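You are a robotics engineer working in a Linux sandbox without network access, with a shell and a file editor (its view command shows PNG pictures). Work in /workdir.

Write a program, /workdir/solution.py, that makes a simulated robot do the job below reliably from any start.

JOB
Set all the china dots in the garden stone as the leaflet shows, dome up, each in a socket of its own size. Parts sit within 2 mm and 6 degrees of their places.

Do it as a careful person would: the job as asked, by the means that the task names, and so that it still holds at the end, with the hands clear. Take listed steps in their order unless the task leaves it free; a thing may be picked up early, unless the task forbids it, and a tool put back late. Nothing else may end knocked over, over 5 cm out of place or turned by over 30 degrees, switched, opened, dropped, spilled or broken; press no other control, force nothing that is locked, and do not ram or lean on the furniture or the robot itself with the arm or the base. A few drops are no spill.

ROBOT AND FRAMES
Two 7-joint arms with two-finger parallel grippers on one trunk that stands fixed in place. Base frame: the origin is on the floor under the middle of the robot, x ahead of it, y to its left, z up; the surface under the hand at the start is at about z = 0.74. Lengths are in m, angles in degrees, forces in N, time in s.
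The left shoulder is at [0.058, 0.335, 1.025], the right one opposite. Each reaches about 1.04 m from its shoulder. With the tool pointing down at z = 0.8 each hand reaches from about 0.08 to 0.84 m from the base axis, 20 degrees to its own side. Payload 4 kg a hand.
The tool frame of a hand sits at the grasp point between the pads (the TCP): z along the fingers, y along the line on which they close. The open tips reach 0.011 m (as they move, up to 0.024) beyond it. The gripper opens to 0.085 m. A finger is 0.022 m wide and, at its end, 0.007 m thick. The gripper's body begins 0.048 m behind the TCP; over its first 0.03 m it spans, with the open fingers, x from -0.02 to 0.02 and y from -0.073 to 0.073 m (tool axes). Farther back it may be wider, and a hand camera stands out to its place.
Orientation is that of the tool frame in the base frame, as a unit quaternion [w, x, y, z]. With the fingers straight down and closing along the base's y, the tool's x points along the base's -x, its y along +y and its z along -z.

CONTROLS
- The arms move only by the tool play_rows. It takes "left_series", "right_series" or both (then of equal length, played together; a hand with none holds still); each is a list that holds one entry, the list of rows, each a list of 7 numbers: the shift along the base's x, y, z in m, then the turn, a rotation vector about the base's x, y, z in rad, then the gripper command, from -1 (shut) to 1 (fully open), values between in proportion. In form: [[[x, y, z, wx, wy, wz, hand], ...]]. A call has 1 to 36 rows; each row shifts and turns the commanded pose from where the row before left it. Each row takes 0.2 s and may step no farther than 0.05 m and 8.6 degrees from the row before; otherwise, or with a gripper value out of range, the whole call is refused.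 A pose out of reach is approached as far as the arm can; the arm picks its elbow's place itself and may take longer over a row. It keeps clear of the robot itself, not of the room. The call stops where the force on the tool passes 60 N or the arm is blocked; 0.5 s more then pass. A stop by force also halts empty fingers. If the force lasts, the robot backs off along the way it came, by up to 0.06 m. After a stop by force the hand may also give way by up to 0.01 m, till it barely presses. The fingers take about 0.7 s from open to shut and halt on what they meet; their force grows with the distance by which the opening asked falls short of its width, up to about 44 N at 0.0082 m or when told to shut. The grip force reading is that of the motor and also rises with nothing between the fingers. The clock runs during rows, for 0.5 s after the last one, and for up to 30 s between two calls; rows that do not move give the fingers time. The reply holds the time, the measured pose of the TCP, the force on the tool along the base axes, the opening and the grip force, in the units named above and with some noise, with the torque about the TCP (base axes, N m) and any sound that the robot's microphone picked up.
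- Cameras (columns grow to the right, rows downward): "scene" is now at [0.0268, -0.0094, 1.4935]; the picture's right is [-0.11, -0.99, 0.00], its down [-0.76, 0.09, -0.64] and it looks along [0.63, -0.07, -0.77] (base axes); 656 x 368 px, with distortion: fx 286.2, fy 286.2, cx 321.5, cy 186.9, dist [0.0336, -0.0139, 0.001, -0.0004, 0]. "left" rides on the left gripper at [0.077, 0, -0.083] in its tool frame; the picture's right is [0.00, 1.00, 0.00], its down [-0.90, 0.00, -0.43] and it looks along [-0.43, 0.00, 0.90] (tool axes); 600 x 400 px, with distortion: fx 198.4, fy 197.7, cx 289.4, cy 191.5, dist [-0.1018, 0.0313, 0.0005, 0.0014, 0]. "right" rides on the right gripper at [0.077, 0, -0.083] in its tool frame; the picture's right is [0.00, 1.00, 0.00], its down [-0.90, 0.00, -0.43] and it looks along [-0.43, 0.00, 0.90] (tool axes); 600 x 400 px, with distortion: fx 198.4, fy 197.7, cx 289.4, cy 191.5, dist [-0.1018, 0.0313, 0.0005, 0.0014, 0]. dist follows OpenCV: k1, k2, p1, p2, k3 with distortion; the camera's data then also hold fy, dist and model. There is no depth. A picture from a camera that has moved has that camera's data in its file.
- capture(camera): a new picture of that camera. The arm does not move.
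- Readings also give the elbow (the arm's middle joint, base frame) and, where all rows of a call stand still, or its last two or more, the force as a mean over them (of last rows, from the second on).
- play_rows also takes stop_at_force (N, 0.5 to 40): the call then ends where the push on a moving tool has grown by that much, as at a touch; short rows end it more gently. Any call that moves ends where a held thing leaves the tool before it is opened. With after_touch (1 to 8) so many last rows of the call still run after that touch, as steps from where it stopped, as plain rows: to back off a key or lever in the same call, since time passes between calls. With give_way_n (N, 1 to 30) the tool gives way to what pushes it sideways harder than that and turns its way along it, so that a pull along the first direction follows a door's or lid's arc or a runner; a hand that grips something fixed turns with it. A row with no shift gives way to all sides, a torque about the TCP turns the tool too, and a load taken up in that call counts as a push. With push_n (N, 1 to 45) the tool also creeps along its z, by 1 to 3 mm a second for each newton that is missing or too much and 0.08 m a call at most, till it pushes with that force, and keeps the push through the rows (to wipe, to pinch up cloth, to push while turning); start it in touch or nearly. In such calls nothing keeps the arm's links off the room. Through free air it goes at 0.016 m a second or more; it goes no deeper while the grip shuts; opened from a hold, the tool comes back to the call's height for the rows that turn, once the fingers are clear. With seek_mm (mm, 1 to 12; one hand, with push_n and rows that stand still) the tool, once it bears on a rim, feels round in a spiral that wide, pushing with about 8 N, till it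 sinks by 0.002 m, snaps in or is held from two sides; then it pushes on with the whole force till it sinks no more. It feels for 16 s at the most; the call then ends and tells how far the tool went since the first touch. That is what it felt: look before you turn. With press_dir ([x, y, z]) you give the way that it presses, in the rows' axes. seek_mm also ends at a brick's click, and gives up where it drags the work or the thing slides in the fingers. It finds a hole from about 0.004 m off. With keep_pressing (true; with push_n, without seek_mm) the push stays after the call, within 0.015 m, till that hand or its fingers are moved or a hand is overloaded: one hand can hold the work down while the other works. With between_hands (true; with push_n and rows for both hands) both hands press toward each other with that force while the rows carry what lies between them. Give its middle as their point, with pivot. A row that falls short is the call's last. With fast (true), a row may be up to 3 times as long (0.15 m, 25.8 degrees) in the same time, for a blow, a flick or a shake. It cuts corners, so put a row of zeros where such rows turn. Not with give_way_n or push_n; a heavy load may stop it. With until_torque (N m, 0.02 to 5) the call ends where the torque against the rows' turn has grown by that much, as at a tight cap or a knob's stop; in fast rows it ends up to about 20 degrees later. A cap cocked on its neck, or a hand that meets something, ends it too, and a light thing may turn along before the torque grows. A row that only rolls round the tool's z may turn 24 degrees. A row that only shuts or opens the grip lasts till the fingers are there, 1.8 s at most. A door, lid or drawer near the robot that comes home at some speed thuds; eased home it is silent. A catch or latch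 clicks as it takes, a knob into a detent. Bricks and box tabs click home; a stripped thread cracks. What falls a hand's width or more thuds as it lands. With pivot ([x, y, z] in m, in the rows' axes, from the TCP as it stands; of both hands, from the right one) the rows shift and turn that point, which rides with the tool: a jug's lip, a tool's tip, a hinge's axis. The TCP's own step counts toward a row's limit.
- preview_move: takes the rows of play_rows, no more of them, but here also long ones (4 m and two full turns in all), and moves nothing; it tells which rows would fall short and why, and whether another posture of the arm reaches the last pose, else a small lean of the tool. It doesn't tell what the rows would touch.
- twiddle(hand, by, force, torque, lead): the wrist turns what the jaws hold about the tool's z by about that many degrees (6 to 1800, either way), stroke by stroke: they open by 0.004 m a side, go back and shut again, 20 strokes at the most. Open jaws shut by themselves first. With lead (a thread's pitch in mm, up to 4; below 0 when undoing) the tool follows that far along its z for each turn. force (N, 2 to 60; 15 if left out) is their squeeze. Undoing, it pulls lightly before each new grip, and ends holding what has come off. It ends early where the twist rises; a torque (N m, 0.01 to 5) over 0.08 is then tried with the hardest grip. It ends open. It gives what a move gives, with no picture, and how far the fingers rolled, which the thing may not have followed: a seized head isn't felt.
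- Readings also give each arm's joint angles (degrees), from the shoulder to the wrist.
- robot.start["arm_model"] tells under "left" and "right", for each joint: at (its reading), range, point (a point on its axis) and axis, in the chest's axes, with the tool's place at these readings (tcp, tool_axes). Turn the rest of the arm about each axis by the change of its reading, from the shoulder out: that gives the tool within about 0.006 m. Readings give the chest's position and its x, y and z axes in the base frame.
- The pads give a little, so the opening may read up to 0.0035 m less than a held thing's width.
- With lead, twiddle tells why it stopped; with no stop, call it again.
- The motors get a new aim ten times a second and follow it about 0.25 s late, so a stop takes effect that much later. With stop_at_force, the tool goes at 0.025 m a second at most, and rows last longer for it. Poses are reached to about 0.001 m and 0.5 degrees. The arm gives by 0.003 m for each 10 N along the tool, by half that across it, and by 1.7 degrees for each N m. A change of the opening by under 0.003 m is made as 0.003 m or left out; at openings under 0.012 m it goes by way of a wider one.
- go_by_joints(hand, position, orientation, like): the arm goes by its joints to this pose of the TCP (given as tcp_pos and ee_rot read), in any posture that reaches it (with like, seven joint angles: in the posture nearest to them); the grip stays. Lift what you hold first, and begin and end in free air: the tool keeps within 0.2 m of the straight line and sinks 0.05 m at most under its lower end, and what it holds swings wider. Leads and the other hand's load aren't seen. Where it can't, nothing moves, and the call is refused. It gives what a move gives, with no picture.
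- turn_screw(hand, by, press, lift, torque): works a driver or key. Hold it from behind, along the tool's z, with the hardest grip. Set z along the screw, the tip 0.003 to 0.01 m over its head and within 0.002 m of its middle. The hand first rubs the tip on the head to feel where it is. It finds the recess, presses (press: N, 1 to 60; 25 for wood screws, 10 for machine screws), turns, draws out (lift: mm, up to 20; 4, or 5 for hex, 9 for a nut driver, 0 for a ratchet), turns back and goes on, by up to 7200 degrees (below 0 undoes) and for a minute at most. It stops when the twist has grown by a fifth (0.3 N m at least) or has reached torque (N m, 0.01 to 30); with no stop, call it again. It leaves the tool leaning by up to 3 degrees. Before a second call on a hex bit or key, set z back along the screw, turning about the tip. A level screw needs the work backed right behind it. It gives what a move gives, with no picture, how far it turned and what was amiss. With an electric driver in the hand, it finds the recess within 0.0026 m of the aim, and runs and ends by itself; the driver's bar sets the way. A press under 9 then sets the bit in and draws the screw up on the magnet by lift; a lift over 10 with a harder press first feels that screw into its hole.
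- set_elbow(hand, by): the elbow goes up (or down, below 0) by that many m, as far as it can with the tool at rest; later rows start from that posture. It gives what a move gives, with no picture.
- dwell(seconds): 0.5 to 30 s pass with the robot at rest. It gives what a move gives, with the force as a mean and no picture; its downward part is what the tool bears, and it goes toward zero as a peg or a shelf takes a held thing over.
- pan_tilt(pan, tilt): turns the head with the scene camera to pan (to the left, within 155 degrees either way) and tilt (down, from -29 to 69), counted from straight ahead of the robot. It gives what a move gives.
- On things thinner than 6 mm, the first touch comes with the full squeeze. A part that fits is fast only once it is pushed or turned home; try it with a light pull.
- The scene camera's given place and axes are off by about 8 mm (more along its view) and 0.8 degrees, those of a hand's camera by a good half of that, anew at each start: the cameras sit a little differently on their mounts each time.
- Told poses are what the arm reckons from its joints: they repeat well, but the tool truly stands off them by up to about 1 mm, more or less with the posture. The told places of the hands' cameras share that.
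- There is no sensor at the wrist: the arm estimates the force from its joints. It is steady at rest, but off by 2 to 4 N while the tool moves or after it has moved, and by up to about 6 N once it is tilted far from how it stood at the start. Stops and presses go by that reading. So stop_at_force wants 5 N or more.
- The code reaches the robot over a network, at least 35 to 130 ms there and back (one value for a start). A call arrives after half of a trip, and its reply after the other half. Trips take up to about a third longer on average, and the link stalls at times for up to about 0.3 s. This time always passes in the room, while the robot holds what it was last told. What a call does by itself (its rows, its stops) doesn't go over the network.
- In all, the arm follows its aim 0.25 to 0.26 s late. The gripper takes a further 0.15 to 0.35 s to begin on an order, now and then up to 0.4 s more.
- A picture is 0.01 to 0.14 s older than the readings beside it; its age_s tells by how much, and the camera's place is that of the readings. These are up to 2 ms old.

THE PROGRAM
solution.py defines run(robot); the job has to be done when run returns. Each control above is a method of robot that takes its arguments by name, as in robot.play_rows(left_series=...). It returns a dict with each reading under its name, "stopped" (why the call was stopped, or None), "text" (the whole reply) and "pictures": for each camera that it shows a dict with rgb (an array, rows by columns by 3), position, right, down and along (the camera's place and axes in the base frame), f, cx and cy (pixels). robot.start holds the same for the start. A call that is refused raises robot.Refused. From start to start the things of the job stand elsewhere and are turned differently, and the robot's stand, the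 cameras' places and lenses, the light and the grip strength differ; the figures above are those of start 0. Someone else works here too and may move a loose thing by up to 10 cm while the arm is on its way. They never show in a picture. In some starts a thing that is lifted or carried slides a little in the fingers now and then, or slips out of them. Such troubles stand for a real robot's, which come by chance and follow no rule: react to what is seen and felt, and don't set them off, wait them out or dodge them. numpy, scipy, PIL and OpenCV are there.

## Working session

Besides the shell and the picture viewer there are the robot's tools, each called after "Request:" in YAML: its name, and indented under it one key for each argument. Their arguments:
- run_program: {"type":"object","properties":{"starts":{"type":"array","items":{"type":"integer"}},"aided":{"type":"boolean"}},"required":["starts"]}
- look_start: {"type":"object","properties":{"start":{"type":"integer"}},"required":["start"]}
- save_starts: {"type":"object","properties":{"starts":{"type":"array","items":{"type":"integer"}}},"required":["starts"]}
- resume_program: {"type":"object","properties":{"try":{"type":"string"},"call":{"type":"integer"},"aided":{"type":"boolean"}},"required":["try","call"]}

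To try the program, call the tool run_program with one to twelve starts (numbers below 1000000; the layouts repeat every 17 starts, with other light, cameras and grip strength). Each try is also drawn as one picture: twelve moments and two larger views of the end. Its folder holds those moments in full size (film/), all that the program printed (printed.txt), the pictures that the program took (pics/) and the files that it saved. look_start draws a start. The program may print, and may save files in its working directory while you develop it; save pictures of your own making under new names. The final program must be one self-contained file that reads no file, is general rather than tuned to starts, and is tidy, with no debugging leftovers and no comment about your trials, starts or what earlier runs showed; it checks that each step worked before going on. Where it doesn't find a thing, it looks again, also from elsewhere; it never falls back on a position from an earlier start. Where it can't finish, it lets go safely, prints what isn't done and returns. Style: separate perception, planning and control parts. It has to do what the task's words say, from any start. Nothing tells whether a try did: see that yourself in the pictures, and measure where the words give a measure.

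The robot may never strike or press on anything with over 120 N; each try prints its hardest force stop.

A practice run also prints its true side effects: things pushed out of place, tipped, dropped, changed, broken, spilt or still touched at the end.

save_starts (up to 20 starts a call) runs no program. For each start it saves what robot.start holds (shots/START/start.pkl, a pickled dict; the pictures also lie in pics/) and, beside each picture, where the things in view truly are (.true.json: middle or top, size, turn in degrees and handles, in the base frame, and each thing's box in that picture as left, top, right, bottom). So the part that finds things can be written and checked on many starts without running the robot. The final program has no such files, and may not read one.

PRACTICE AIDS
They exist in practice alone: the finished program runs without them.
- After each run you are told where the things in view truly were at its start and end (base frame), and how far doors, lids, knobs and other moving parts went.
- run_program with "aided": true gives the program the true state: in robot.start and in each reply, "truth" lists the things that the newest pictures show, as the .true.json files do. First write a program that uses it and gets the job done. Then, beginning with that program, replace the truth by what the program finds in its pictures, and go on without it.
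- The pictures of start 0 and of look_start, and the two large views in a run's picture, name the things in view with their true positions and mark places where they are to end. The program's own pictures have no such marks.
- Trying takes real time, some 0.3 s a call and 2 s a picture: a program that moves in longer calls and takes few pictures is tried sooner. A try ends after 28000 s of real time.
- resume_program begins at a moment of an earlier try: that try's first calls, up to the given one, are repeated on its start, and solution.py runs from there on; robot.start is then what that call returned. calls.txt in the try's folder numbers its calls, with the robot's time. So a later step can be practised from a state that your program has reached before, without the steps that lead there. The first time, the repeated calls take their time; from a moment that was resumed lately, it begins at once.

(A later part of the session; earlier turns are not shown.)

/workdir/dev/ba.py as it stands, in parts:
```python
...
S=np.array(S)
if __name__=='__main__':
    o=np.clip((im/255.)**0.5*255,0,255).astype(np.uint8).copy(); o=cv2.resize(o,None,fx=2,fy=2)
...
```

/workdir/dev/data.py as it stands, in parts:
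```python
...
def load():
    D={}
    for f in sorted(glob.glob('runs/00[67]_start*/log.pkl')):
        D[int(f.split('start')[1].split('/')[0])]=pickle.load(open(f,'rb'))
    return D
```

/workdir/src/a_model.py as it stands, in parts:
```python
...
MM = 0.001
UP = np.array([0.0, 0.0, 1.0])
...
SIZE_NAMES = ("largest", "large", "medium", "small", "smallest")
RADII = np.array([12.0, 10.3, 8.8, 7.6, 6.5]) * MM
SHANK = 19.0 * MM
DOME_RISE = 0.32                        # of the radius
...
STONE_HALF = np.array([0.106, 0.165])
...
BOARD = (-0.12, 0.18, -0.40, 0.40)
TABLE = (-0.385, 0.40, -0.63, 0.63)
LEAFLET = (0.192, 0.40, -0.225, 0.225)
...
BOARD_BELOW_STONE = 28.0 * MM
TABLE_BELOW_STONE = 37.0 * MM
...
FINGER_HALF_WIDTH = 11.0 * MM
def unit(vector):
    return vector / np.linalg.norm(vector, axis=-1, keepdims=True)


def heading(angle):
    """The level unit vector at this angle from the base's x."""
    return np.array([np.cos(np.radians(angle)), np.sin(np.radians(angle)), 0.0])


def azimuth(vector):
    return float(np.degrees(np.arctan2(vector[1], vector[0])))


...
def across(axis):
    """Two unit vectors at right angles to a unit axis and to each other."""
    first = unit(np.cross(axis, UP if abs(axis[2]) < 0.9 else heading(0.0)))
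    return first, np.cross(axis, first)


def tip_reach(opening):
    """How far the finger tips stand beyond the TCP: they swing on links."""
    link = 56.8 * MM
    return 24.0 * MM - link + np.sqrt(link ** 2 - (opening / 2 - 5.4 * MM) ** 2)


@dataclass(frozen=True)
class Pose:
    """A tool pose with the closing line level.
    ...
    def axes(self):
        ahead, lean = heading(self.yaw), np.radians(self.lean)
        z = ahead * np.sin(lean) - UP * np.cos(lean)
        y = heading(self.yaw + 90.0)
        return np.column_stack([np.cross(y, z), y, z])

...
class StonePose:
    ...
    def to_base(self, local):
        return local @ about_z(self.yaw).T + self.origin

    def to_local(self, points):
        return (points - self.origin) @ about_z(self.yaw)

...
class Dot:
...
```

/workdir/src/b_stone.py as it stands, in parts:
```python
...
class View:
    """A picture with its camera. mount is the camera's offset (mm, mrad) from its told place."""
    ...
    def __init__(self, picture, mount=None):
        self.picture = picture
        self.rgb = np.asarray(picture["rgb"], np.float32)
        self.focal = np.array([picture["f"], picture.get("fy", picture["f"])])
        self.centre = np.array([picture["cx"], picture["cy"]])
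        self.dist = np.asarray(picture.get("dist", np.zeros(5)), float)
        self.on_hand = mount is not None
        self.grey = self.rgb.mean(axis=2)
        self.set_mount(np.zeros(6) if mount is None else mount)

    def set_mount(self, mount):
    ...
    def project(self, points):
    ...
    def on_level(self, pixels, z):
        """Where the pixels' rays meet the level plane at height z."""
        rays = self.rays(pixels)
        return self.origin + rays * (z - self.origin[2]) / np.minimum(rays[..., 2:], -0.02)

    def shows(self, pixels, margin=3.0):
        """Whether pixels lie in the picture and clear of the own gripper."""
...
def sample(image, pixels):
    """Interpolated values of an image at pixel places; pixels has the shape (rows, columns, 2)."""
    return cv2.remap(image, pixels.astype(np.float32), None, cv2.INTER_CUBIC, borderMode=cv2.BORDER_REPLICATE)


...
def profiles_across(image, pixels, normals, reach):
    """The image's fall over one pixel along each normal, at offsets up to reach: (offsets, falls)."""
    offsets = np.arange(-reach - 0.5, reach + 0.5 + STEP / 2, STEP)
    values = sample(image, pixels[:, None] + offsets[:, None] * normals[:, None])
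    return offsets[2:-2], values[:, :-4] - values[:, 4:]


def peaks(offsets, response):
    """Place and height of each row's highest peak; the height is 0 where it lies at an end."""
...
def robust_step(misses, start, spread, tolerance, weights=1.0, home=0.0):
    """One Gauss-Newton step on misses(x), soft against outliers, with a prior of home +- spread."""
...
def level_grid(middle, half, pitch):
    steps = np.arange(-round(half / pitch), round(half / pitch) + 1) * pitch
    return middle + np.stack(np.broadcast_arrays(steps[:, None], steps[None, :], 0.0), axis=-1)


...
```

View /tmp/a.png

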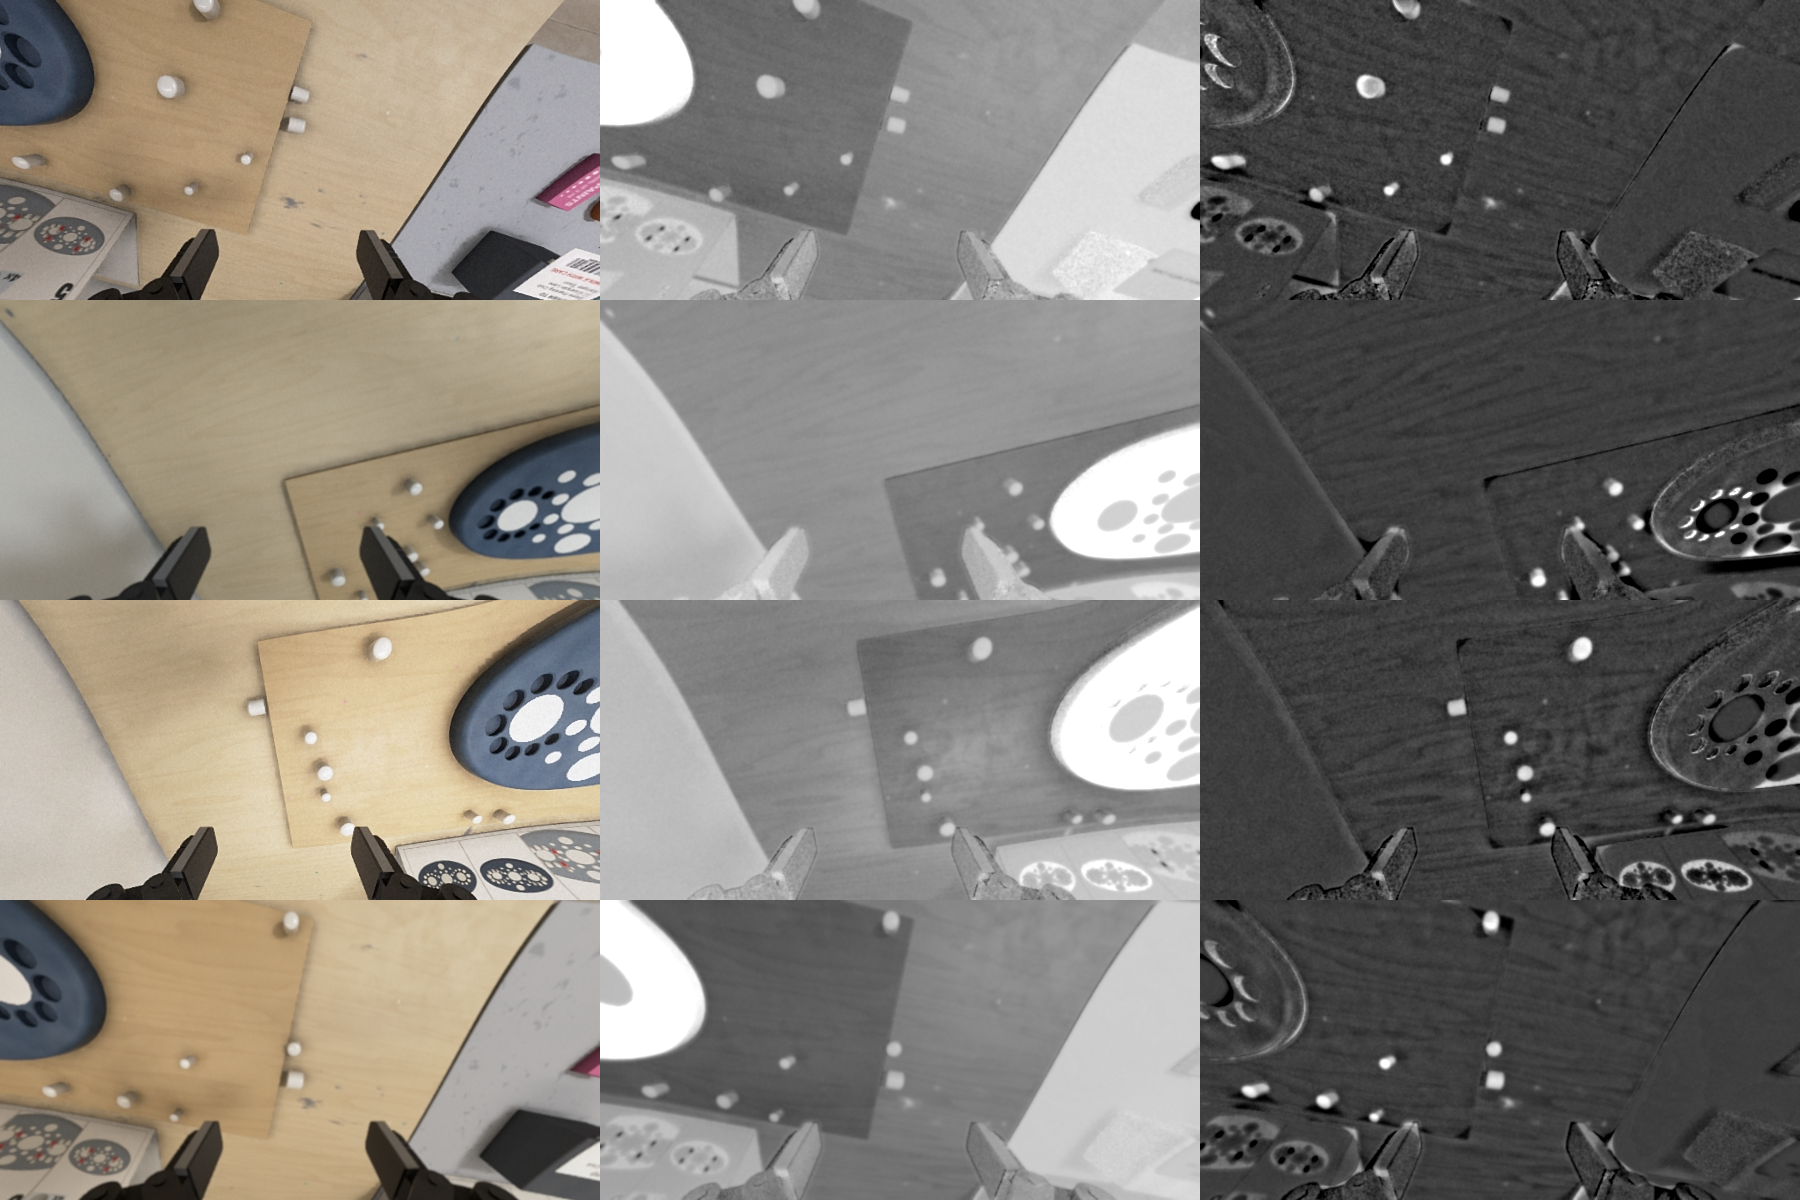

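```bash
cd /workdir; cat > src/c_dots.py <<'E'
# ---- the dots ------------------------------------------------------------------------

def in_box(local, box, margin=0.0):
    x, y = local[..., 0], local[..., 1]
    return (x > box[0] - margin) & (x < box[1] + margin) & (y > box[2] - margin) & (y < box[3] + margin)


def on_stone(local, margin=0.0):
    return np.linalg.norm(local[..., :2] / (STONE_HALF + margin), axis=-1) < 1.0


@dataclass
class Bench:
    """The heights of what the dots can rest on. frame is the stone's pose when it was first seen."""
    frame: StonePose
    stone: StonePose

    def height(self, points, margin=0.0):
        """The height under points, with the board and the stone grown by a margin."""
        below = np.where(in_box(self.frame.to_local(points), BOARD, margin), BOARD_BELOW_STONE, TABLE_BELOW_STONE)
        return self.stone.origin[2] - below * ~on_stone(self.stone.to_local(points), margin)

    def heights_near(self, point, margin=6 * MM):
        return sorted({float(self.height(point, m)) for m in (-margin, 0.0, margin)})


def blueness(view):
    """Blue against yellow, whatever the light: china lies between the wood and the stone."""
    logs = np.log(cv2.GaussianBlur(view.rgb, (0, 0), 0.6) + 4.0)
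    return logs[..., 2] - 0.5 * (logs[..., 0] + logs[..., 1])


@dataclass(eq=False)
class Sighting:
    """A white blob that may be a dot. slant is the tangent of the angle that it was seen under."""
    place: np.ndarray
    radius: float
    slant: float


PITCH = 1.25 * MM
STEEPEST_SLANT = 1.45


def rectified(view, z):
    """A grid on the level z under the camera: (points, their pixels, slants, whether seen well)."""
    foot = np.array([*view.origin[:2], z])
    grid = level_grid(foot, min(STEEPEST_SLANT * (view.origin[2] - z) + 0.03, 0.36), PITCH)
    pixels = view.project(grid)
    slant = np.linalg.norm(grid - foot, axis=-1) / (view.origin[2] - z)
    return grid, pixels, slant, view.shows(pixels) & ((grid - view.origin) @ view.axes[:, 2] > 0.02)


def disc_kernel(diameter):
    return cv2.getStructuringElement(cv2.MORPH_ELLIPSE, (2 * round(diameter / PITCH / 2) + 1,) * 2)


def outline(view, points):
    return cv2.convexHull(view.project(points).astype(np.float32))[:, 0]


def covered(view, solids, pixels, grow):
    """Whether the pixels show one of the convex solids, given by their points, or lie close to it."""
    mask = np.zeros(view.grey.shape, np.uint8)
    for points in solids:
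        corners = np.round(outline(view, points)).astype(np.int32)
        cv2.fillConvexPoly(mask, corners, 1)
        cv2.polylines(mask, [corners], True, 1, 2 * grow)
    return cv2.remap(mask, pixels.astype(np.float32), None, cv2.INTER_NEAREST) > 0


def sight_dots_on_wood(view, bench):
    """Blobs that are whiter than the wood round them."""
    grid, pixels, slant, seen = rectified(view, bench.stone.origin[2] - BOARD_BELOW_STONE + 0.011)
    blue = sample(blueness(view), pixels)
    light = np.log(np.maximum(sample(view.grey, pixels), 8.0))
    local = bench.frame.to_local(grid)
    stone_top = np.array([[*(STONE_HALF * heading(a)[:2]), 0.0] for a in range(0, 360, 10)])
    stone = bench.stone.to_base(np.vstack([stone_top, stone_top - BOARD_BELOW_STONE * UP]))
    wood = seen & in_box(local, TABLE, -0.012) & ~in_box(local, LEAFLET, -0.002) & ~covered(view, [stone], pixels, 0)
    blue = np.where(wood, blue, 1.0).astype(np.float32)
    ground = cv2.dilate(cv2.erode(cv2.GaussianBlur(blue, (0, 0), 0.8), disc_kernel(0.032)), disc_kernel(0.032))
    whiter = np.clip(blue - ground, 0.0, 0.4) * wood * (ground < 0.5)
    smooth = cv2.GaussianBlur(whiter, (0, 0), 3 * MM / PITCH)
    tops = (smooth >= cv2.dilate(smooth, disc_kernel(0.02))) & (smooth > 0.09) & (slant < STEEPEST_SLANT)
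    sightings = []
    for i, j in zip(*np.nonzero(tops)):
        near = np.s_[max(i - 24, 0):i + 25, max(j - 24, 0):j + 25]
        mask = cv2.morphologyEx((whiter[near] > 0.55 * smooth[i, j]).astype(np.uint8), cv2.MORPH_OPEN, disc_kernel(0.006))
        labels = cv2.connectedComponents(mask)[1]
        label = labels[i - near[0].start, j - near[1].start]
        if not label:
            continue
        blob = labels == label
        area = blob.sum() * PITCH ** 2
        sweep = 0.8 * SHANK * slant[i, j]
        radius = (np.sqrt(sweep ** 2 + np.pi * area) - sweep) / np.pi
        brighter = np.percentile(light[near][blob], 80) - np.median(light[near][wood[near]])
        place = grid[near][blob].mean(axis=0)
        known = any(np.linalg.norm(other.place - place) < 4 * MM for other in sightings)
        if 3 * MM < radius < 18 * MM and brighter > -0.12 and not known:
            sighting = Sighting(place, float(radius), float(slant[i, j]))
            sighting.dbg = (smooth[i, j], brighter)
            sightings.append(sighting)
    return sightings


SHAPE = [1.0, 19.0, 0.32, 0.7]
def dot_surface(dot, radius=None):
    """Rings of points on a dot: its chamfered foot, its shank and its dome."""
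    r = dot.radius if radius is None else radius
    rings = [(0.0, r - SHAPE[0]*MM), (SHAPE[0]*MM, r)]
    rings += [(SHAPE[1]*MM + SHAPE[2] * r * (1 - part ** 2) ** SHAPE[3], part * r) for part in (1.0, 0.95, 0.8, 0.55, 0.2)]
    angles = np.linspace(0, 2 * np.pi, 36, endpoint=False)[:, None]
    first, second = across(dot.axis)
    circle = np.cos(angles) * first + np.sin(angles) * second
    return np.vstack([dot.foot + up * dot.axis + wide * circle for up, wide in rings])


def silhouette(view, surface, count=48):
    """Evenly spread points of a convex surface on its outline: (points, outward normals in the picture)."""
    pixels = view.project(surface)
    corners = cv2.convexHull(pixels.astype(np.float32), returnPoints=False)[:, 0]
    corners = np.append(corners, corners[0])
    sides = np.diff(pixels[corners], axis=0)
    run = np.concatenate([[0.0], np.cumsum(np.linalg.norm(sides, axis=1))])
    at = (np.arange(count) + 0.5) / count * run[-1]
    side = np.searchsorted(run, at) - 1
    part = ((at - run[side]) / (run[side + 1] - run[side]))[:, None]
    points = surface[corners[side]] * (1 - part) + surface[corners[side + 1]] * part
    normals = unit(sides[side])[:, ::-1] * [1.0, -1.0]
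    return points, normals * np.sign(np.sum(normals * (pixels[corners[side]] - pixels.mean(axis=0))))


class Contrast:
    """What tells a dot from its ground in one view: nearness to the china's colour, and lightness."""

    def __init__(self, view, place, hidden=()):
        self.view, self.hidden = view, list(hidden)
        blue = blueness(view)
        spots = view.project(level_grid(place, 6 * MM, 1.5 * MM))
        light, colour = sample(view.grey, spots), sample(blue, spots)
        china = np.median(colour[light >= np.percentile(light, 60)])
        likeness = -np.minimum(np.abs(blue - china - 0.02), 0.3)
        self.image = np.dstack([likeness, np.log(view.grey + 8.0)]).astype(np.float32)

    def edges(self, pixels, normals, reach):
        """Offsets to the dot's edge along the normals and their weights."""
        offsets, falls = profiles_across(self.image, pixels, normals, reach)
        colour, light = falls[..., 0], falls[..., 1]
        if reach > 2.0:
            response = colour + 0.1 * np.maximum(light, 0.0)
        else:
            response = 1.5 * np.maximum(colour, 0.0) + np.maximum(light, 0.0) + 0.7 * np.maximum(-light, 0.0)
            response *= 0.4
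        offset, strength = peaks(offsets, response)
        return offset, np.clip(strength / 0.04, 0.0, 1.0) ** 2 * self.visible(pixels)

    def visible(self, pixels):
        rows, columns = self.view.grey.shape
        seen = (pixels > 2).all(axis=1) & (pixels < [columns - 3, rows - 3]).all(axis=1)
        for polygon in self.hidden:
            sides = np.roll(polygon, -1, axis=0) - polygon
            away = pixels[:, None] - polygon
            inside = (sides[:, 0] * away[..., 1] - sides[:, 1] * away[..., 0]) / np.linalg.norm(sides, axis=1)
            seen &= inside.min(axis=1) < -1.5
        return seen


@dataclass
class DotFit:
    dot: Dot
    radius: float
    support: float                      # how much of the outline lies on edges, 0 to 1


def refine_dot(contrasts, dot, radius, reaches, spread, home_z):
    """Pull a dot's outline onto the edges in all views.

    spread: how far the middle (x, y, z in mm), the axis (sideways, then up, in degrees) and the
    radius (mm) may stray. The middle's height is drawn to home_z(radius).
    """
    first_axis = dot.axis
    sideways, upward = across(first_axis)
    x = np.array([*dot.middle / MM, 0.0, 0.0, radius / MM])
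    home = x.copy()

    def dot_at(y):
        return Dot(y[:3] * MM, unit(first_axis + np.tan(np.radians(y[3])) * sideways + np.tan(np.radians(y[4])) * upward),
                   dot.size)

    def traced(reach):
        now, found = dot_at(x), []
        surface = dot_surface(now, x[5] * MM)
        for contrast in contrasts:
            points, normals = silhouette(contrast.view, surface)
            pixels = contrast.view.project(points)
            offset, weight = contrast.edges(pixels, normals, reach)
            gradient = np.einsum("pk,jpk->pj", normals, contrast.view.project(points + MM * np.eye(3)[:, None]) - pixels)
            arm = (points - now.middle) / MM
            radial = (arm - np.outer(arm @ now.axis, now.axis)) / x[5]
            turns = [np.cross(np.cross(now.axis, way), arm) * np.pi / 180 for way in (sideways, upward)]
            slopes = np.column_stack([gradient, *(np.sum(gradient * move, axis=1) for move in (*turns, radial))])
            found.append((slopes, offset, weight, contrast.visible(pixels)))
        return (np.concatenate(column) for column in zip(*found))

    for reach in reaches:
        slopes, offset, weight, _ = traced(reach)
        home[2] = home_z(x[5] * MM) / MM
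        start = x
        x = robust_step(lambda y: slopes @ (y - start) - offset, x, spread, 0.1 + 0.25 * reach, weight, home)
        x[5] = np.clip(x[5], 4.0, 15.0)
    _, offset, weight, seen = traced(1.5)
    support = np.sum(np.sqrt(weight) * np.exp(-(offset / 0.5) ** 2)) / max(seen.sum(), 0.5 * len(seen))
    return DotFit(dot_at(x), x[5] * MM, float(support))


def resting_height(ground, axis, radius):
    """The height of a dot's middle where it stands, lies or stands on its dome."""
    if abs(axis[2]) < 0.5:
        return ground + radius
    return ground + SHANK / 2 + (DOME_RISE * radius if axis[2] < 0 else 0.0)


def size_of(radius):
    return int(np.argmin(np.abs(np.log(RADII / radius))))


def fit_dot(contrasts, sighting, grounds):
    """The best account of a sighted dot: its size, its place, and how it stands or lies."""
    first = contrasts[0].view
    ray = sighting.place - first.origin
    rough = []
    for ground in grounds:
        for axis in [UP] + [heading(angle) for angle in range(0, 180, 30)]:
            radius = float(np.clip(sighting.radius, RADII[-1], RADII[0]))
            middle = first.origin + ray * (resting_height(ground, axis, radius) - first.origin[2]) / ray[2]
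            spread = [9, 9, 1.0, 0.1 if axis[2] else 40, 0.1, 3]
            fit = refine_dot(contrasts, Dot(middle, axis, 0), radius, (6, 4, 3, 2, 1.5), spread,
                             lambda r, g=ground, a=axis: resting_height(g, a, r))
            rough.append((fit, ground))
    rough.sort(key=lambda entry: -entry[0].support)
    fine = []
    for fit, ground in rough[:3] + [entry for entry in rough[3:] if entry[0].dot.tilt < 45][:1]:
        standing = fit.dot.tilt < 45
        for size in np.argsort(np.abs(RADII - fit.radius))[:2]:
            for axis in [UP] if standing else [fit.dot.axis, -fit.dot.axis]:
                middle = fit.dot.middle + (fit.dot.axis - axis) * DOME_RISE * fit.radius / 4
                spread = [9, 9, 0.5, 0.1 if standing else 20, 0.1, 0.01]
                fine.append(refine_dot(contrasts, Dot(middle, axis, int(size)), RADII[size], (2, 1.5, 1.5), spread,
                                       lambda r, g=ground, a=axis: resting_height(g, a, r)))
    return sorted(fine, key=lambda fit: -fit.support)


E
cat > dev/t_sight.py <<'E'
import sys,time; sys.path.insert(0,'dev')
from lib import *; from data import load
D=load(); tp=[]; fp=[]; miss=[]; T0=time.time(); n=0
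for s,d in D.items():
    T=d['truth']; TC=np.array([t['centre'] for t in T])
    for li,l in enumerate(d['log']):
        if l['hand']=='scene': continue
        m,o,y=d['cal'][l['hand']]; st=StonePose(o,y); b=Bench(st,st); v=View(l['pic'],m); n+=1
        S=sight_dots_on_wood(v,b); hit=set()
        for g in S:
            on=v.on_level(v.project(TC),g.place[2]); e=np.linalg.norm(on-g.place,axis=1); k=e.argmin()
            if e[k]<.012: hit.add(k); tp.append((e[k]*1e3,g.radius*1e3-RADII[SIZE_NAMES.index(T[k]['name'].split()[0])]*1e3,g.slant,*g.dbg))
            else: fp.append((s,li,*np.round(g.place[:2],3),*np.round(st.to_local(g.place)[:2],2),round(g.radius*1e3,1),round(g.slant,2),*np.round(g.dbg,2)))
        for k,c in enumerate(TC):
            sl=np.linalg.norm((c-v.origin)[:2])/(v.origin-c)[2]
            if k not in hit and sl<1.2 and v.shows(v.project(c),14): miss.append((s,li,*c[:2],round(sl,2)))
tp=np.array(tp); np.set_printoptions(precision=2,suppress=True)
print(len(tp),(time.time()-T0)/n); print(np.percentile(tp,[0,1,10,50,90,99,100],axis=0))
print('miss',len(miss),[tuple(float(x) for x in m) for m in miss][:25])
G={}
for f in fp: G.setdefault((f[0],round(f[2]*50),round(f[3]*50)),[]).append(f)
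for g in G.values(): print(len(g),[float(x) if i>1 else x for i,x in enumerate(np.round(g[0],3))][2:],g[0][:2])
E
cat src/a_model.py src/b_stone.py src/c_dots.py src/e_arm.py > dev/lib.py; python3 dev/t_sight.py | cut -c1-900 | head -70
```

```text
864 0.05352894326190015
[[ 0.09 -8.12  0.    0.09 -0.08]
 [ 0.3  -5.22  0.01  0.11  0.02]
 [ 0.85 -3.67  0.22  0.19  0.2 ]
 [ 3.07 -1.67  0.78  0.29  0.31]
 [ 8.59 -0.13  1.28  0.33  0.39]
 [11.1   0.82  1.43  0.36  0.44]
 [11.95  1.22  1.45  0.37  0.59]]
miss 9 [(0.0, 2.0, 0.729, 0.124, 1.15), (0.0, 29.0, 0.671, -0.306, 1.19), (0.0, 38.0, 0.615, -0.384, 1.05), (1.0, 11.0, 0.61, 0.274, 1.02), (4.0, 33.0, 0.672, -0.224, 0.85), (4.0, 34.0, 0.616, -0.185, 1.15), (11.0, 21.0, 0.375, 0.158, 1.19), (9.0, 17.0, 0.622, 0.209, 0.3), (9.0, 18.0, 0.622, 0.209, 0.58)]
6 [0.698, 0.289, 0.02, 0.38, 3.5, 0.99, 0.28, 0.31] (0, 7)
1 [0.812, 0.234, 0.14, 0.33, 4.1, 0.69, 0.15, -0.05] (0, 8)
1 [0.838, 0.306, 0.16, 0.4, 4.1, 0.84, 0.1, 0.0] (0, 11)
1 [0.842, 0.19, 0.17, 0.28, 4.8, 1.01, 0.1, 0.01] (0, 14)
1 [0.731, 0.136, 0.06, 0.22, 4.8, 1.4, 0.32, 0.31] (0, 21)
3 [0.825, -0.335, 0.15, -0.25, 5.4, 1.27, 0.27, 0.33] (0, 21)
1 [0.488, -0.022, -0.18, 0.07, 4.2, 1.42, 0.21, 0.26] (0, 25)
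1 [0.829, -0.328, 0.16, -0.24, 3.8, 1.01, 0.29, 0.32] (0, 28)
1 [0.679, -0.297, 0.01, -0.21, 4.2, 1.24, 0.3, 0.43] (0, 29)
1 [0.623, -0.375, -0.05, -0.29, 6.6, 1.16, 0.31, 0.32] (0, 38)
9 [0.74, 0.326, 0.12, 0.32, 3.3, 1.38, 0.3, 0.36] (1, 1)
1 [0.497, 0.276, -0.13, 0.27, 3.5, 1.37, 0.18, 0.21] (1, 4)
1 [0.611, 0.291, -0.01, 0.28, 3.0, 0.9, 0.14, -0.05] (1, 11)
1 [0.494, 0.152, -0.13, 0.14, 10.3, 0.85, 0.1, 0.04] (1, 23)
1 [0.654, -0.262, 0.03, -0.27, 5.5, 1.23, 0.25, -0.0] (1, 23)
7 [0.723, -0.376, 0.1, -0.39, 6.7, 1.16, 0.26, 0.34] (1, 29)
1 [0.498, -0.034, -0.12, -0.04, 8.0, 0.52, 0.11, 0.09] (1, 32)
12 [0.618, 0.286, -0.0, 0.28, 3.7, 1.03, 0.23, 0.31] (4, 1)
1 [0.693, 0.248, 0.07, 0.24, 4.1, 1.34, 0.16, -0.02] (4, 9)
9 [0.742, -0.264, 0.12, -0.27, 5.9, 1.44, 0.29, 0.37] (4, 23)
1 [0.618, 0.237, -0.0, 0.23, 6.2, 1.41, 0.23, 0.31] (4, 28)
1 [0.4, 0.259, -0.22, 0.25, 3.5, 1.39, 0.14, 0.11] (4, 32)
10 [0.637, 0.241, 0.06, 0.28, 3.4, 1.23, 0.29, 0.33] (11, 1)
1 [0.64, 0.226, 0.07, 0.27, 3.4, 1.38, 0.3, 0.34] (11, 18)
7 [0.718, -0.3, 0.14, -0.26, 3.7, 1.44, 0.3, 0.39] (11, 21)
3 [0.716, -0.289, 0.14, -0.25, 4.1, 0.89, 0.29, 0.35] (11, 28)
8 [0.658, 0.26, 0.08, 0.35, 3.0, 1.36, 0.29, 0.31] (14, 6)
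1 [0.657, 0.25, 0.08, 0.34, 5.3, 0.54, 0.26, 0.29] (14, 8)
1 [0.747, 0.123, 0.17, 0.21, 5.5, 0.68, 0.11, 0.02] (14, 13)
1 [0.752, 0.212, 0.18, 0.3, 5.3, 0.69, 0.14, 0.1] (14, 13)
1 [0.746, 0.043, 0.17, 0.13, 5.1, 0.69, 0.1, 0.02] (14, 17)
1 [0.504, -0.435, -0.07, -0.34, 4.1, 1.41, 0.24, 0.01] (14, 28)
5 [0.617, -0.489, 0.05, -0.4, 5.8, 1.13, 0.21, 0.27] (14, 29)
1 [0.741, 0.372, 0.12, 0.31, 3.4, 1.38, 0.3, 0.26] (5, 6)
4 [0.74, 0.367, 0.12, 0.31, 4.3, 0.94, 0.29, 0.25] (5, 7)
1 [0.501, 0.152, -0.12, 0.09, 13.5, 0.53, 0.09, 0.04] (5, 10)
1 [0.504, 0.049, -0.12, -0.01, 13.5, 0.33, 0.09, 0.02] (5, 23)
1 [0.505, 0.027, -0.12, -0.03, 11.1, 0.21, 0.11, 0.11] (5, 23)
5 [0.699, -0.282, 0.07, -0.34, 5.5, 0.98, 0.29, 0.24] (5, 27)
1 [0.799, -0.045, 0.17, -0.1, 3.1, 1.42, 0.09, -0.06] (5, 28)
1 [0.795, -0.023, 0.17, -0.08, 3.4, 1.12, 0.19, 0.08] (5, 38)
1 [0.619, 0.371, -0.0, 0.36, 4.8, 1.36, 0.15, -0.03] (9, 6)
1 [0.767, 0.315, 0.14, 0.31, 3.1, 1.42, 0.33, 0.26] (9, 6)
4 [0.553, 0.256, -0.07, 0.25, 10.4, 0.07, 0.33, 0.34] (9, 18)
1 [0.651, -0.25, 0.03, -0.26, 4.7, 1.36, 0.15, -0.07] (9, 22)
1 [0.738, -0.192, 0.12, -0.2, 4.8, 1.44, 0.34, 0.23] (9, 22)
1 [0.505, -0.043, -0.12, -0.05, 14.0, 0.26, 0.13, 0.05] (9, 23)
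5 [0.608, -0.356, -0.02, -0.36, 5.8, 0.92, 0.33, 0.32] (9, 27)
1 [0.441, -0.007, -0.18, -0.02, 4.8, 0.49, 0.1, -0.11] (9, 30)
2 [0.611, -0.352, -0.01, -0.36, 4.4, 0.56, 0.26, 0.25] (9, 31)
1 [0.657, -0.36, 0.03, -0.37, 3.4, 1.28, 0.21, -0.02] (9, 38)
```

```bash
cd /workdir; python3 - <<'E'
s=open('src/c_dots.py').read()
s=s.replace("STEEPEST_SLANT = 1.45","STEEPEST_SLANT = 1.25").replace("BOARD_BELOW_STONE + 0.011)","BOARD_BELOW_STONE + 0.015)").replace("smooth > 0.09","smooth > 0.135").replace("> 0.55 * smooth","> 0.45 * smooth").replace("sweep = 0.8 * SHANK","sweep = 0.5 * SHANK")
s=s.replace("""    def __init__(self, view, place, hidden=()):
        self.view, self.hidden = view, list(hidden)""","""    def __init__(self, view, place):
        self.view = view""").replace("for polygon in self.hidden:","for polygon in self.view.fingers:")
open('src/c_dots.py','w').write(s)
s=open('src/b_stone.py').read()
s=s.replace("        self.grey = self.rgb.mean(axis=2)\n","        self.grey = self.rgb.mean(axis=2)\n        self.fingers = []               # outlines of the own finger ends\n")
open('src/b_stone.py','w').write(s)
s=open('src/a_model.py').read()
s=s.replace('''@dataclass(frozen=True)
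class Pose:''','''def box_points(x, y, z, pitch=1.0):
    """Points that fill a box, given by its three spans, at most a pitch apart."""
    spans = [np.linspace(low, high, int(np.ceil(abs(high - low) / pitch)) + 1) for low, high in (x, y, z)]
    return np.stack(np.meshgrid(*spans), axis=-1).reshape(-1, 3)


def finger_ends(opening, pitch=1.0):
    """The two finger ends as points in the tool's frame."""
    tip = tip_reach(opening)
    return [box_points((-FINGER_HALF_WIDTH, FINGER_HALF_WIDTH), (side * opening / 2, side * (opening / 2 + 7.5 * MM)),
                       (tip - 0.037, tip), pitch) for side in (1, -1)]


@dataclass(frozen=True)
class Pose:''')
open('src/a_model.py','w').write(s)
E
cat > dev/t_fit.py <<'E'
import sys,time; sys.path.insert(0,'dev')
import lib
from lib import *; from data import load
def pairs():
    D=load()
    for s,d in D.items():
        L=d['log']
        for li,l in enumerate(L):
            if l['tag']!='A': continue
            m,o,y=d['cal'][l['hand']]; st=StonePose(o,y); b=Bench(st,st); V=[]
            for k in (l,L[li+1]):
                v=View(k['pic'],m); v.fingers=[outline(v,k['tcp']+f@k['axes'].T) for f in finger_ends(.042)]; V.append(v)
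            c=np.array(l['t']['centre']); S=sight_dots_on_wood(V[0],b)
            S=[g for g in S if np.linalg.norm((g.place-c)[:2])<.015]
            if not S: print('none',s,li); continue
            yield s,li,l['t'],b,V,S[0]
def draw(v,dot,r=None,half=28,sc=4):
    c=np.round(v.project(dot.middle)).astype(int); im=cv2.getRectSubPix(v.rgb,(2*half+1,2*half+1),tuple(map(float,c)))
    im=cv2.resize(np.clip(im*1.15,0,255).astype(np.uint8),None,fx=sc,fy=sc,interpolation=cv2.INTER_CUBIC)
    p,_=silhouette(v,dot_surface(dot,r))
    for u in (v.project(p)-c+half+.5)*sc-.5: cv2.circle(im,tuple(np.round(u).astype(int).tolist()),0,(255,0,0),-1)
    return im
if __name__=='__main__':
    ims=[];R={};t0=time.time();n=0;E=[]
    for s,li,t,b,V,g in pairs():
        C=[Contrast(v,g.place) for v in V]; F=fit_dot(C,g,b.heights_near(g.place)); f=F[0]; n+=1
        sz=SIZE_NAMES.index(t['name'].split()[0]); d=f.dot; H=SHANK+DOME_RISE*d.radius
        e=(d.foot+d.axis*H/2-t['centre'])*1e3; E.append(e)
        oth=[x for x in F if x.dot.size!=d.size or x.dot.axis@d.axis<.8]
        loc=b.frame.to_local(d.middle); out=np.array([-1,0,0]) if abs(loc[1])<.4 else np.array([0,np.sign(loc[1]),0])
        bad=d.size!=sz or abs(d.tilt-t['tilt'])>20
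        if bad or t['tilt']>45 or f.support<.7: print(s,li,sz,d.size,t['tilt'],'az',round(azimuth(d.axis)),'out',round(d.axis@out,2),np.round(e,1),round(f.support,2),round(oth[0].support,2),oth[0].dot.size,'BAD'*bad); ims.append(np.vstack([draw(v,d) for v in V]))
        fr=refine_dot(C,d,d.radius,(1.5,1.5),[9,9,.5,.1 if d.tilt<45 else 20,.1,3],lambda r:d.middle[2]); R.setdefault((sz,t['tilt']>45),[]).append(fr.radius*1e3)
    print(n,(time.time()-t0)/n,np.mean(E,0),np.std(E,0)); print({k:(round(np.median(v),2),round(np.std(v),2)) for k,v in sorted(R.items())})
    ims=ims[:16]; ims+=[ims[0]*0]*(-len(ims)%8); cv2.imwrite('/tmp/a.png',np.vstack([np.hstack(ims[i:i+8]) for i in range(0,len(ims),8)])[...,::-1])
E
cat src/a_model.py src/b_stone.py src/c_dots.py src/e_arm.py > dev/lib.py; python3 dev/t_sight.py | head -8 | cut -c1-200; python3 dev/t_fit.py | sed 's/np.float64//g'
```

```text
746 0.04057816191986724
[[ 0.08 -5.37  0.    0.14 -0.01]
 [ 0.3  -3.64  0.01  0.16  0.05]
 [ 0.8  -2.03  0.19  0.2   0.2 ]
 [ 2.53 -0.43  0.7   0.29  0.31]
 [ 7.49  0.85  1.13  0.33  0.39]
 [10.11  1.39  1.23  0.36  0.43]
 [11.65  1.88  1.24  0.37  0.58]]
0 11 2 2 90 az 94 out 1.0 [-0.2 -0.6 -1. ] 0.71 0.57 2 
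0 13 0 0 0 az 124 out 0.0 [-0.8 -0.7 -0.8] 0.7 0.42 0 
0 19 3 3 0 az 73 out -0.0 [-0.6 -0.2 -1.7] 0.64 0.38 4 
0 31 0 0 93 az -92 out 1.0 [0.2 1.9 2. ] 0.66 0.48 0 
0 33 1 1 93 az -91 out 1.0 [-0.2  3.4  1.1] 0.74 0.59 1 
0 37 2 2 0 az 111 out -0.0 [0.5 2.9 0.8] 0.65 0.29 2 
1 11 2 2 90 az 96 out 0.99 [-0.5  1.  -1. ] 0.73 0.58 2 
1 13 3 3 90 az 91 out 1.0 [-0.6  0.3 -0.1] 0.68 0.54 3 
1 37 2 2 0 az 169 out 0.0 [-1.5  0.6 -0.9] 0.67 0.4 3 
4 11 1 1 90 az -177 out 1.0 [-0.2  0.6 -0.1] 0.74 0.56 1 
4 35 1 1 0 az -77 out -0.0 [-0.8  1.3  0. ] 0.65 0.29 1 
4 37 2 2 0 az -162 out 0.0 [-1.   1.2 -0.2] 0.68 0.32 3 
4 39 3 3 0 az -120 out 0.0 [-1.1  1.5 -0.4] 0.69 0.4 4 
4 41 4 4 0 az -110 out 0.0 [-0.6  1.2  0.4] 0.66 0.29 4 
11 11 0 0 93 az 92 out 1.0 [-0.2 -1.  -0.2] 0.57 0.35 0 
11 13 1 1 0 az -18 out -0.0 [-1.  -1.1 -1.1] 0.63 0.3 2 
11 17 2 2 0 az -35 out -0.0 [-0.4 -0.8 -1.2] 0.68 0.3 3 
11 31 2 2 92 az -92 out 1.0 [0.7 0.1 0.3] 0.74 0.61 2 
11 39 3 3 0 az 86 out -0.0 [ 0.9 -0.  -1. ] 0.69 0.3 4 
14 11 3 3 90 az 179 out 1.0 [ 1.   0.6 -0. ] 0.64 0.58 3 
14 13 0 0 0 az 131 out 0.0 [ 0.3  0.5 -0.3] 0.69 0.35 0 
14 17 2 2 0 az 83 out -0.0 [ 0.4  0.8 -0.9] 0.62 0.29 3 
14 19 3 3 0 az 95 out 0.0 [ 0.5  0.3 -1. ] 0.7 0.29 4 
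14 21 4 4 0 az 150 out 0.0 [ 0.4  0.7 -0.2] 0.6 0.26 4 
14 33 2 2 90 az -91 out 1.0 [-0.9 -0.4 -0.7] 0.72 0.64 2 
5 11 3 3 92 az 175 out 1.0 [-0.7 -0.7 -0. ] 0.63 0.52 3 
5 15 1 1 0 az -173 out 0.0 [-0.4 -0.2 -0.9] 0.68 0.29 1 
5 31 2 2 90 az -89 out 1.0 [0.3 0.6 0. ] 0.7 0.55 2 
5 37 2 2 0 az 175 out 0.0 [ 1.8  0.2 -0.1] 0.44 0.42 3 
5 39 3 4 0 az -6 out -0.0 [ 2.1  0.2 -0.3] 0.48 0.43 3 BAD
9 15 1 1 0 az 107 out 0.0 [-0.3  0.4 -1. ] 0.67 0.31 1 
9 19 3 3 0 az -164 out 0.0 [ 0.1  0.3 -1.6] 0.64 0.35 4 
9 31 2 2 92 az -96 out 1.0 [ 0.  -1.3  0.5] 0.66 0.55 2 
9 33 1 1 90 az 179 out 1.0 [ 0.4 -1.3  0.6] 0.73 0.58 1 
9 39 3 3 0 az 4 out -0.0 [ 0.6 -1.  -0.5] 0.65 0.33 4 
73 0.16671900226645273 [-0.11166627  0.35331943 -0.3874771 ] [0.69976648 0.98907857 0.69337359]
{(0, False): ((11.98), (0.07)), (0, True): ((12.08), (0.04)), (1, False): ((10.3), (0.05)), (1, True): ((10.36), (0.03)), (2, False): ((8.74), (0.13)), (2, True): ((8.85), (0.07)), (3, False): ((7.6), (0.21)), (3, True): ((7.6), (0.07)), (4, False): ((6.49), (0.07))}
```

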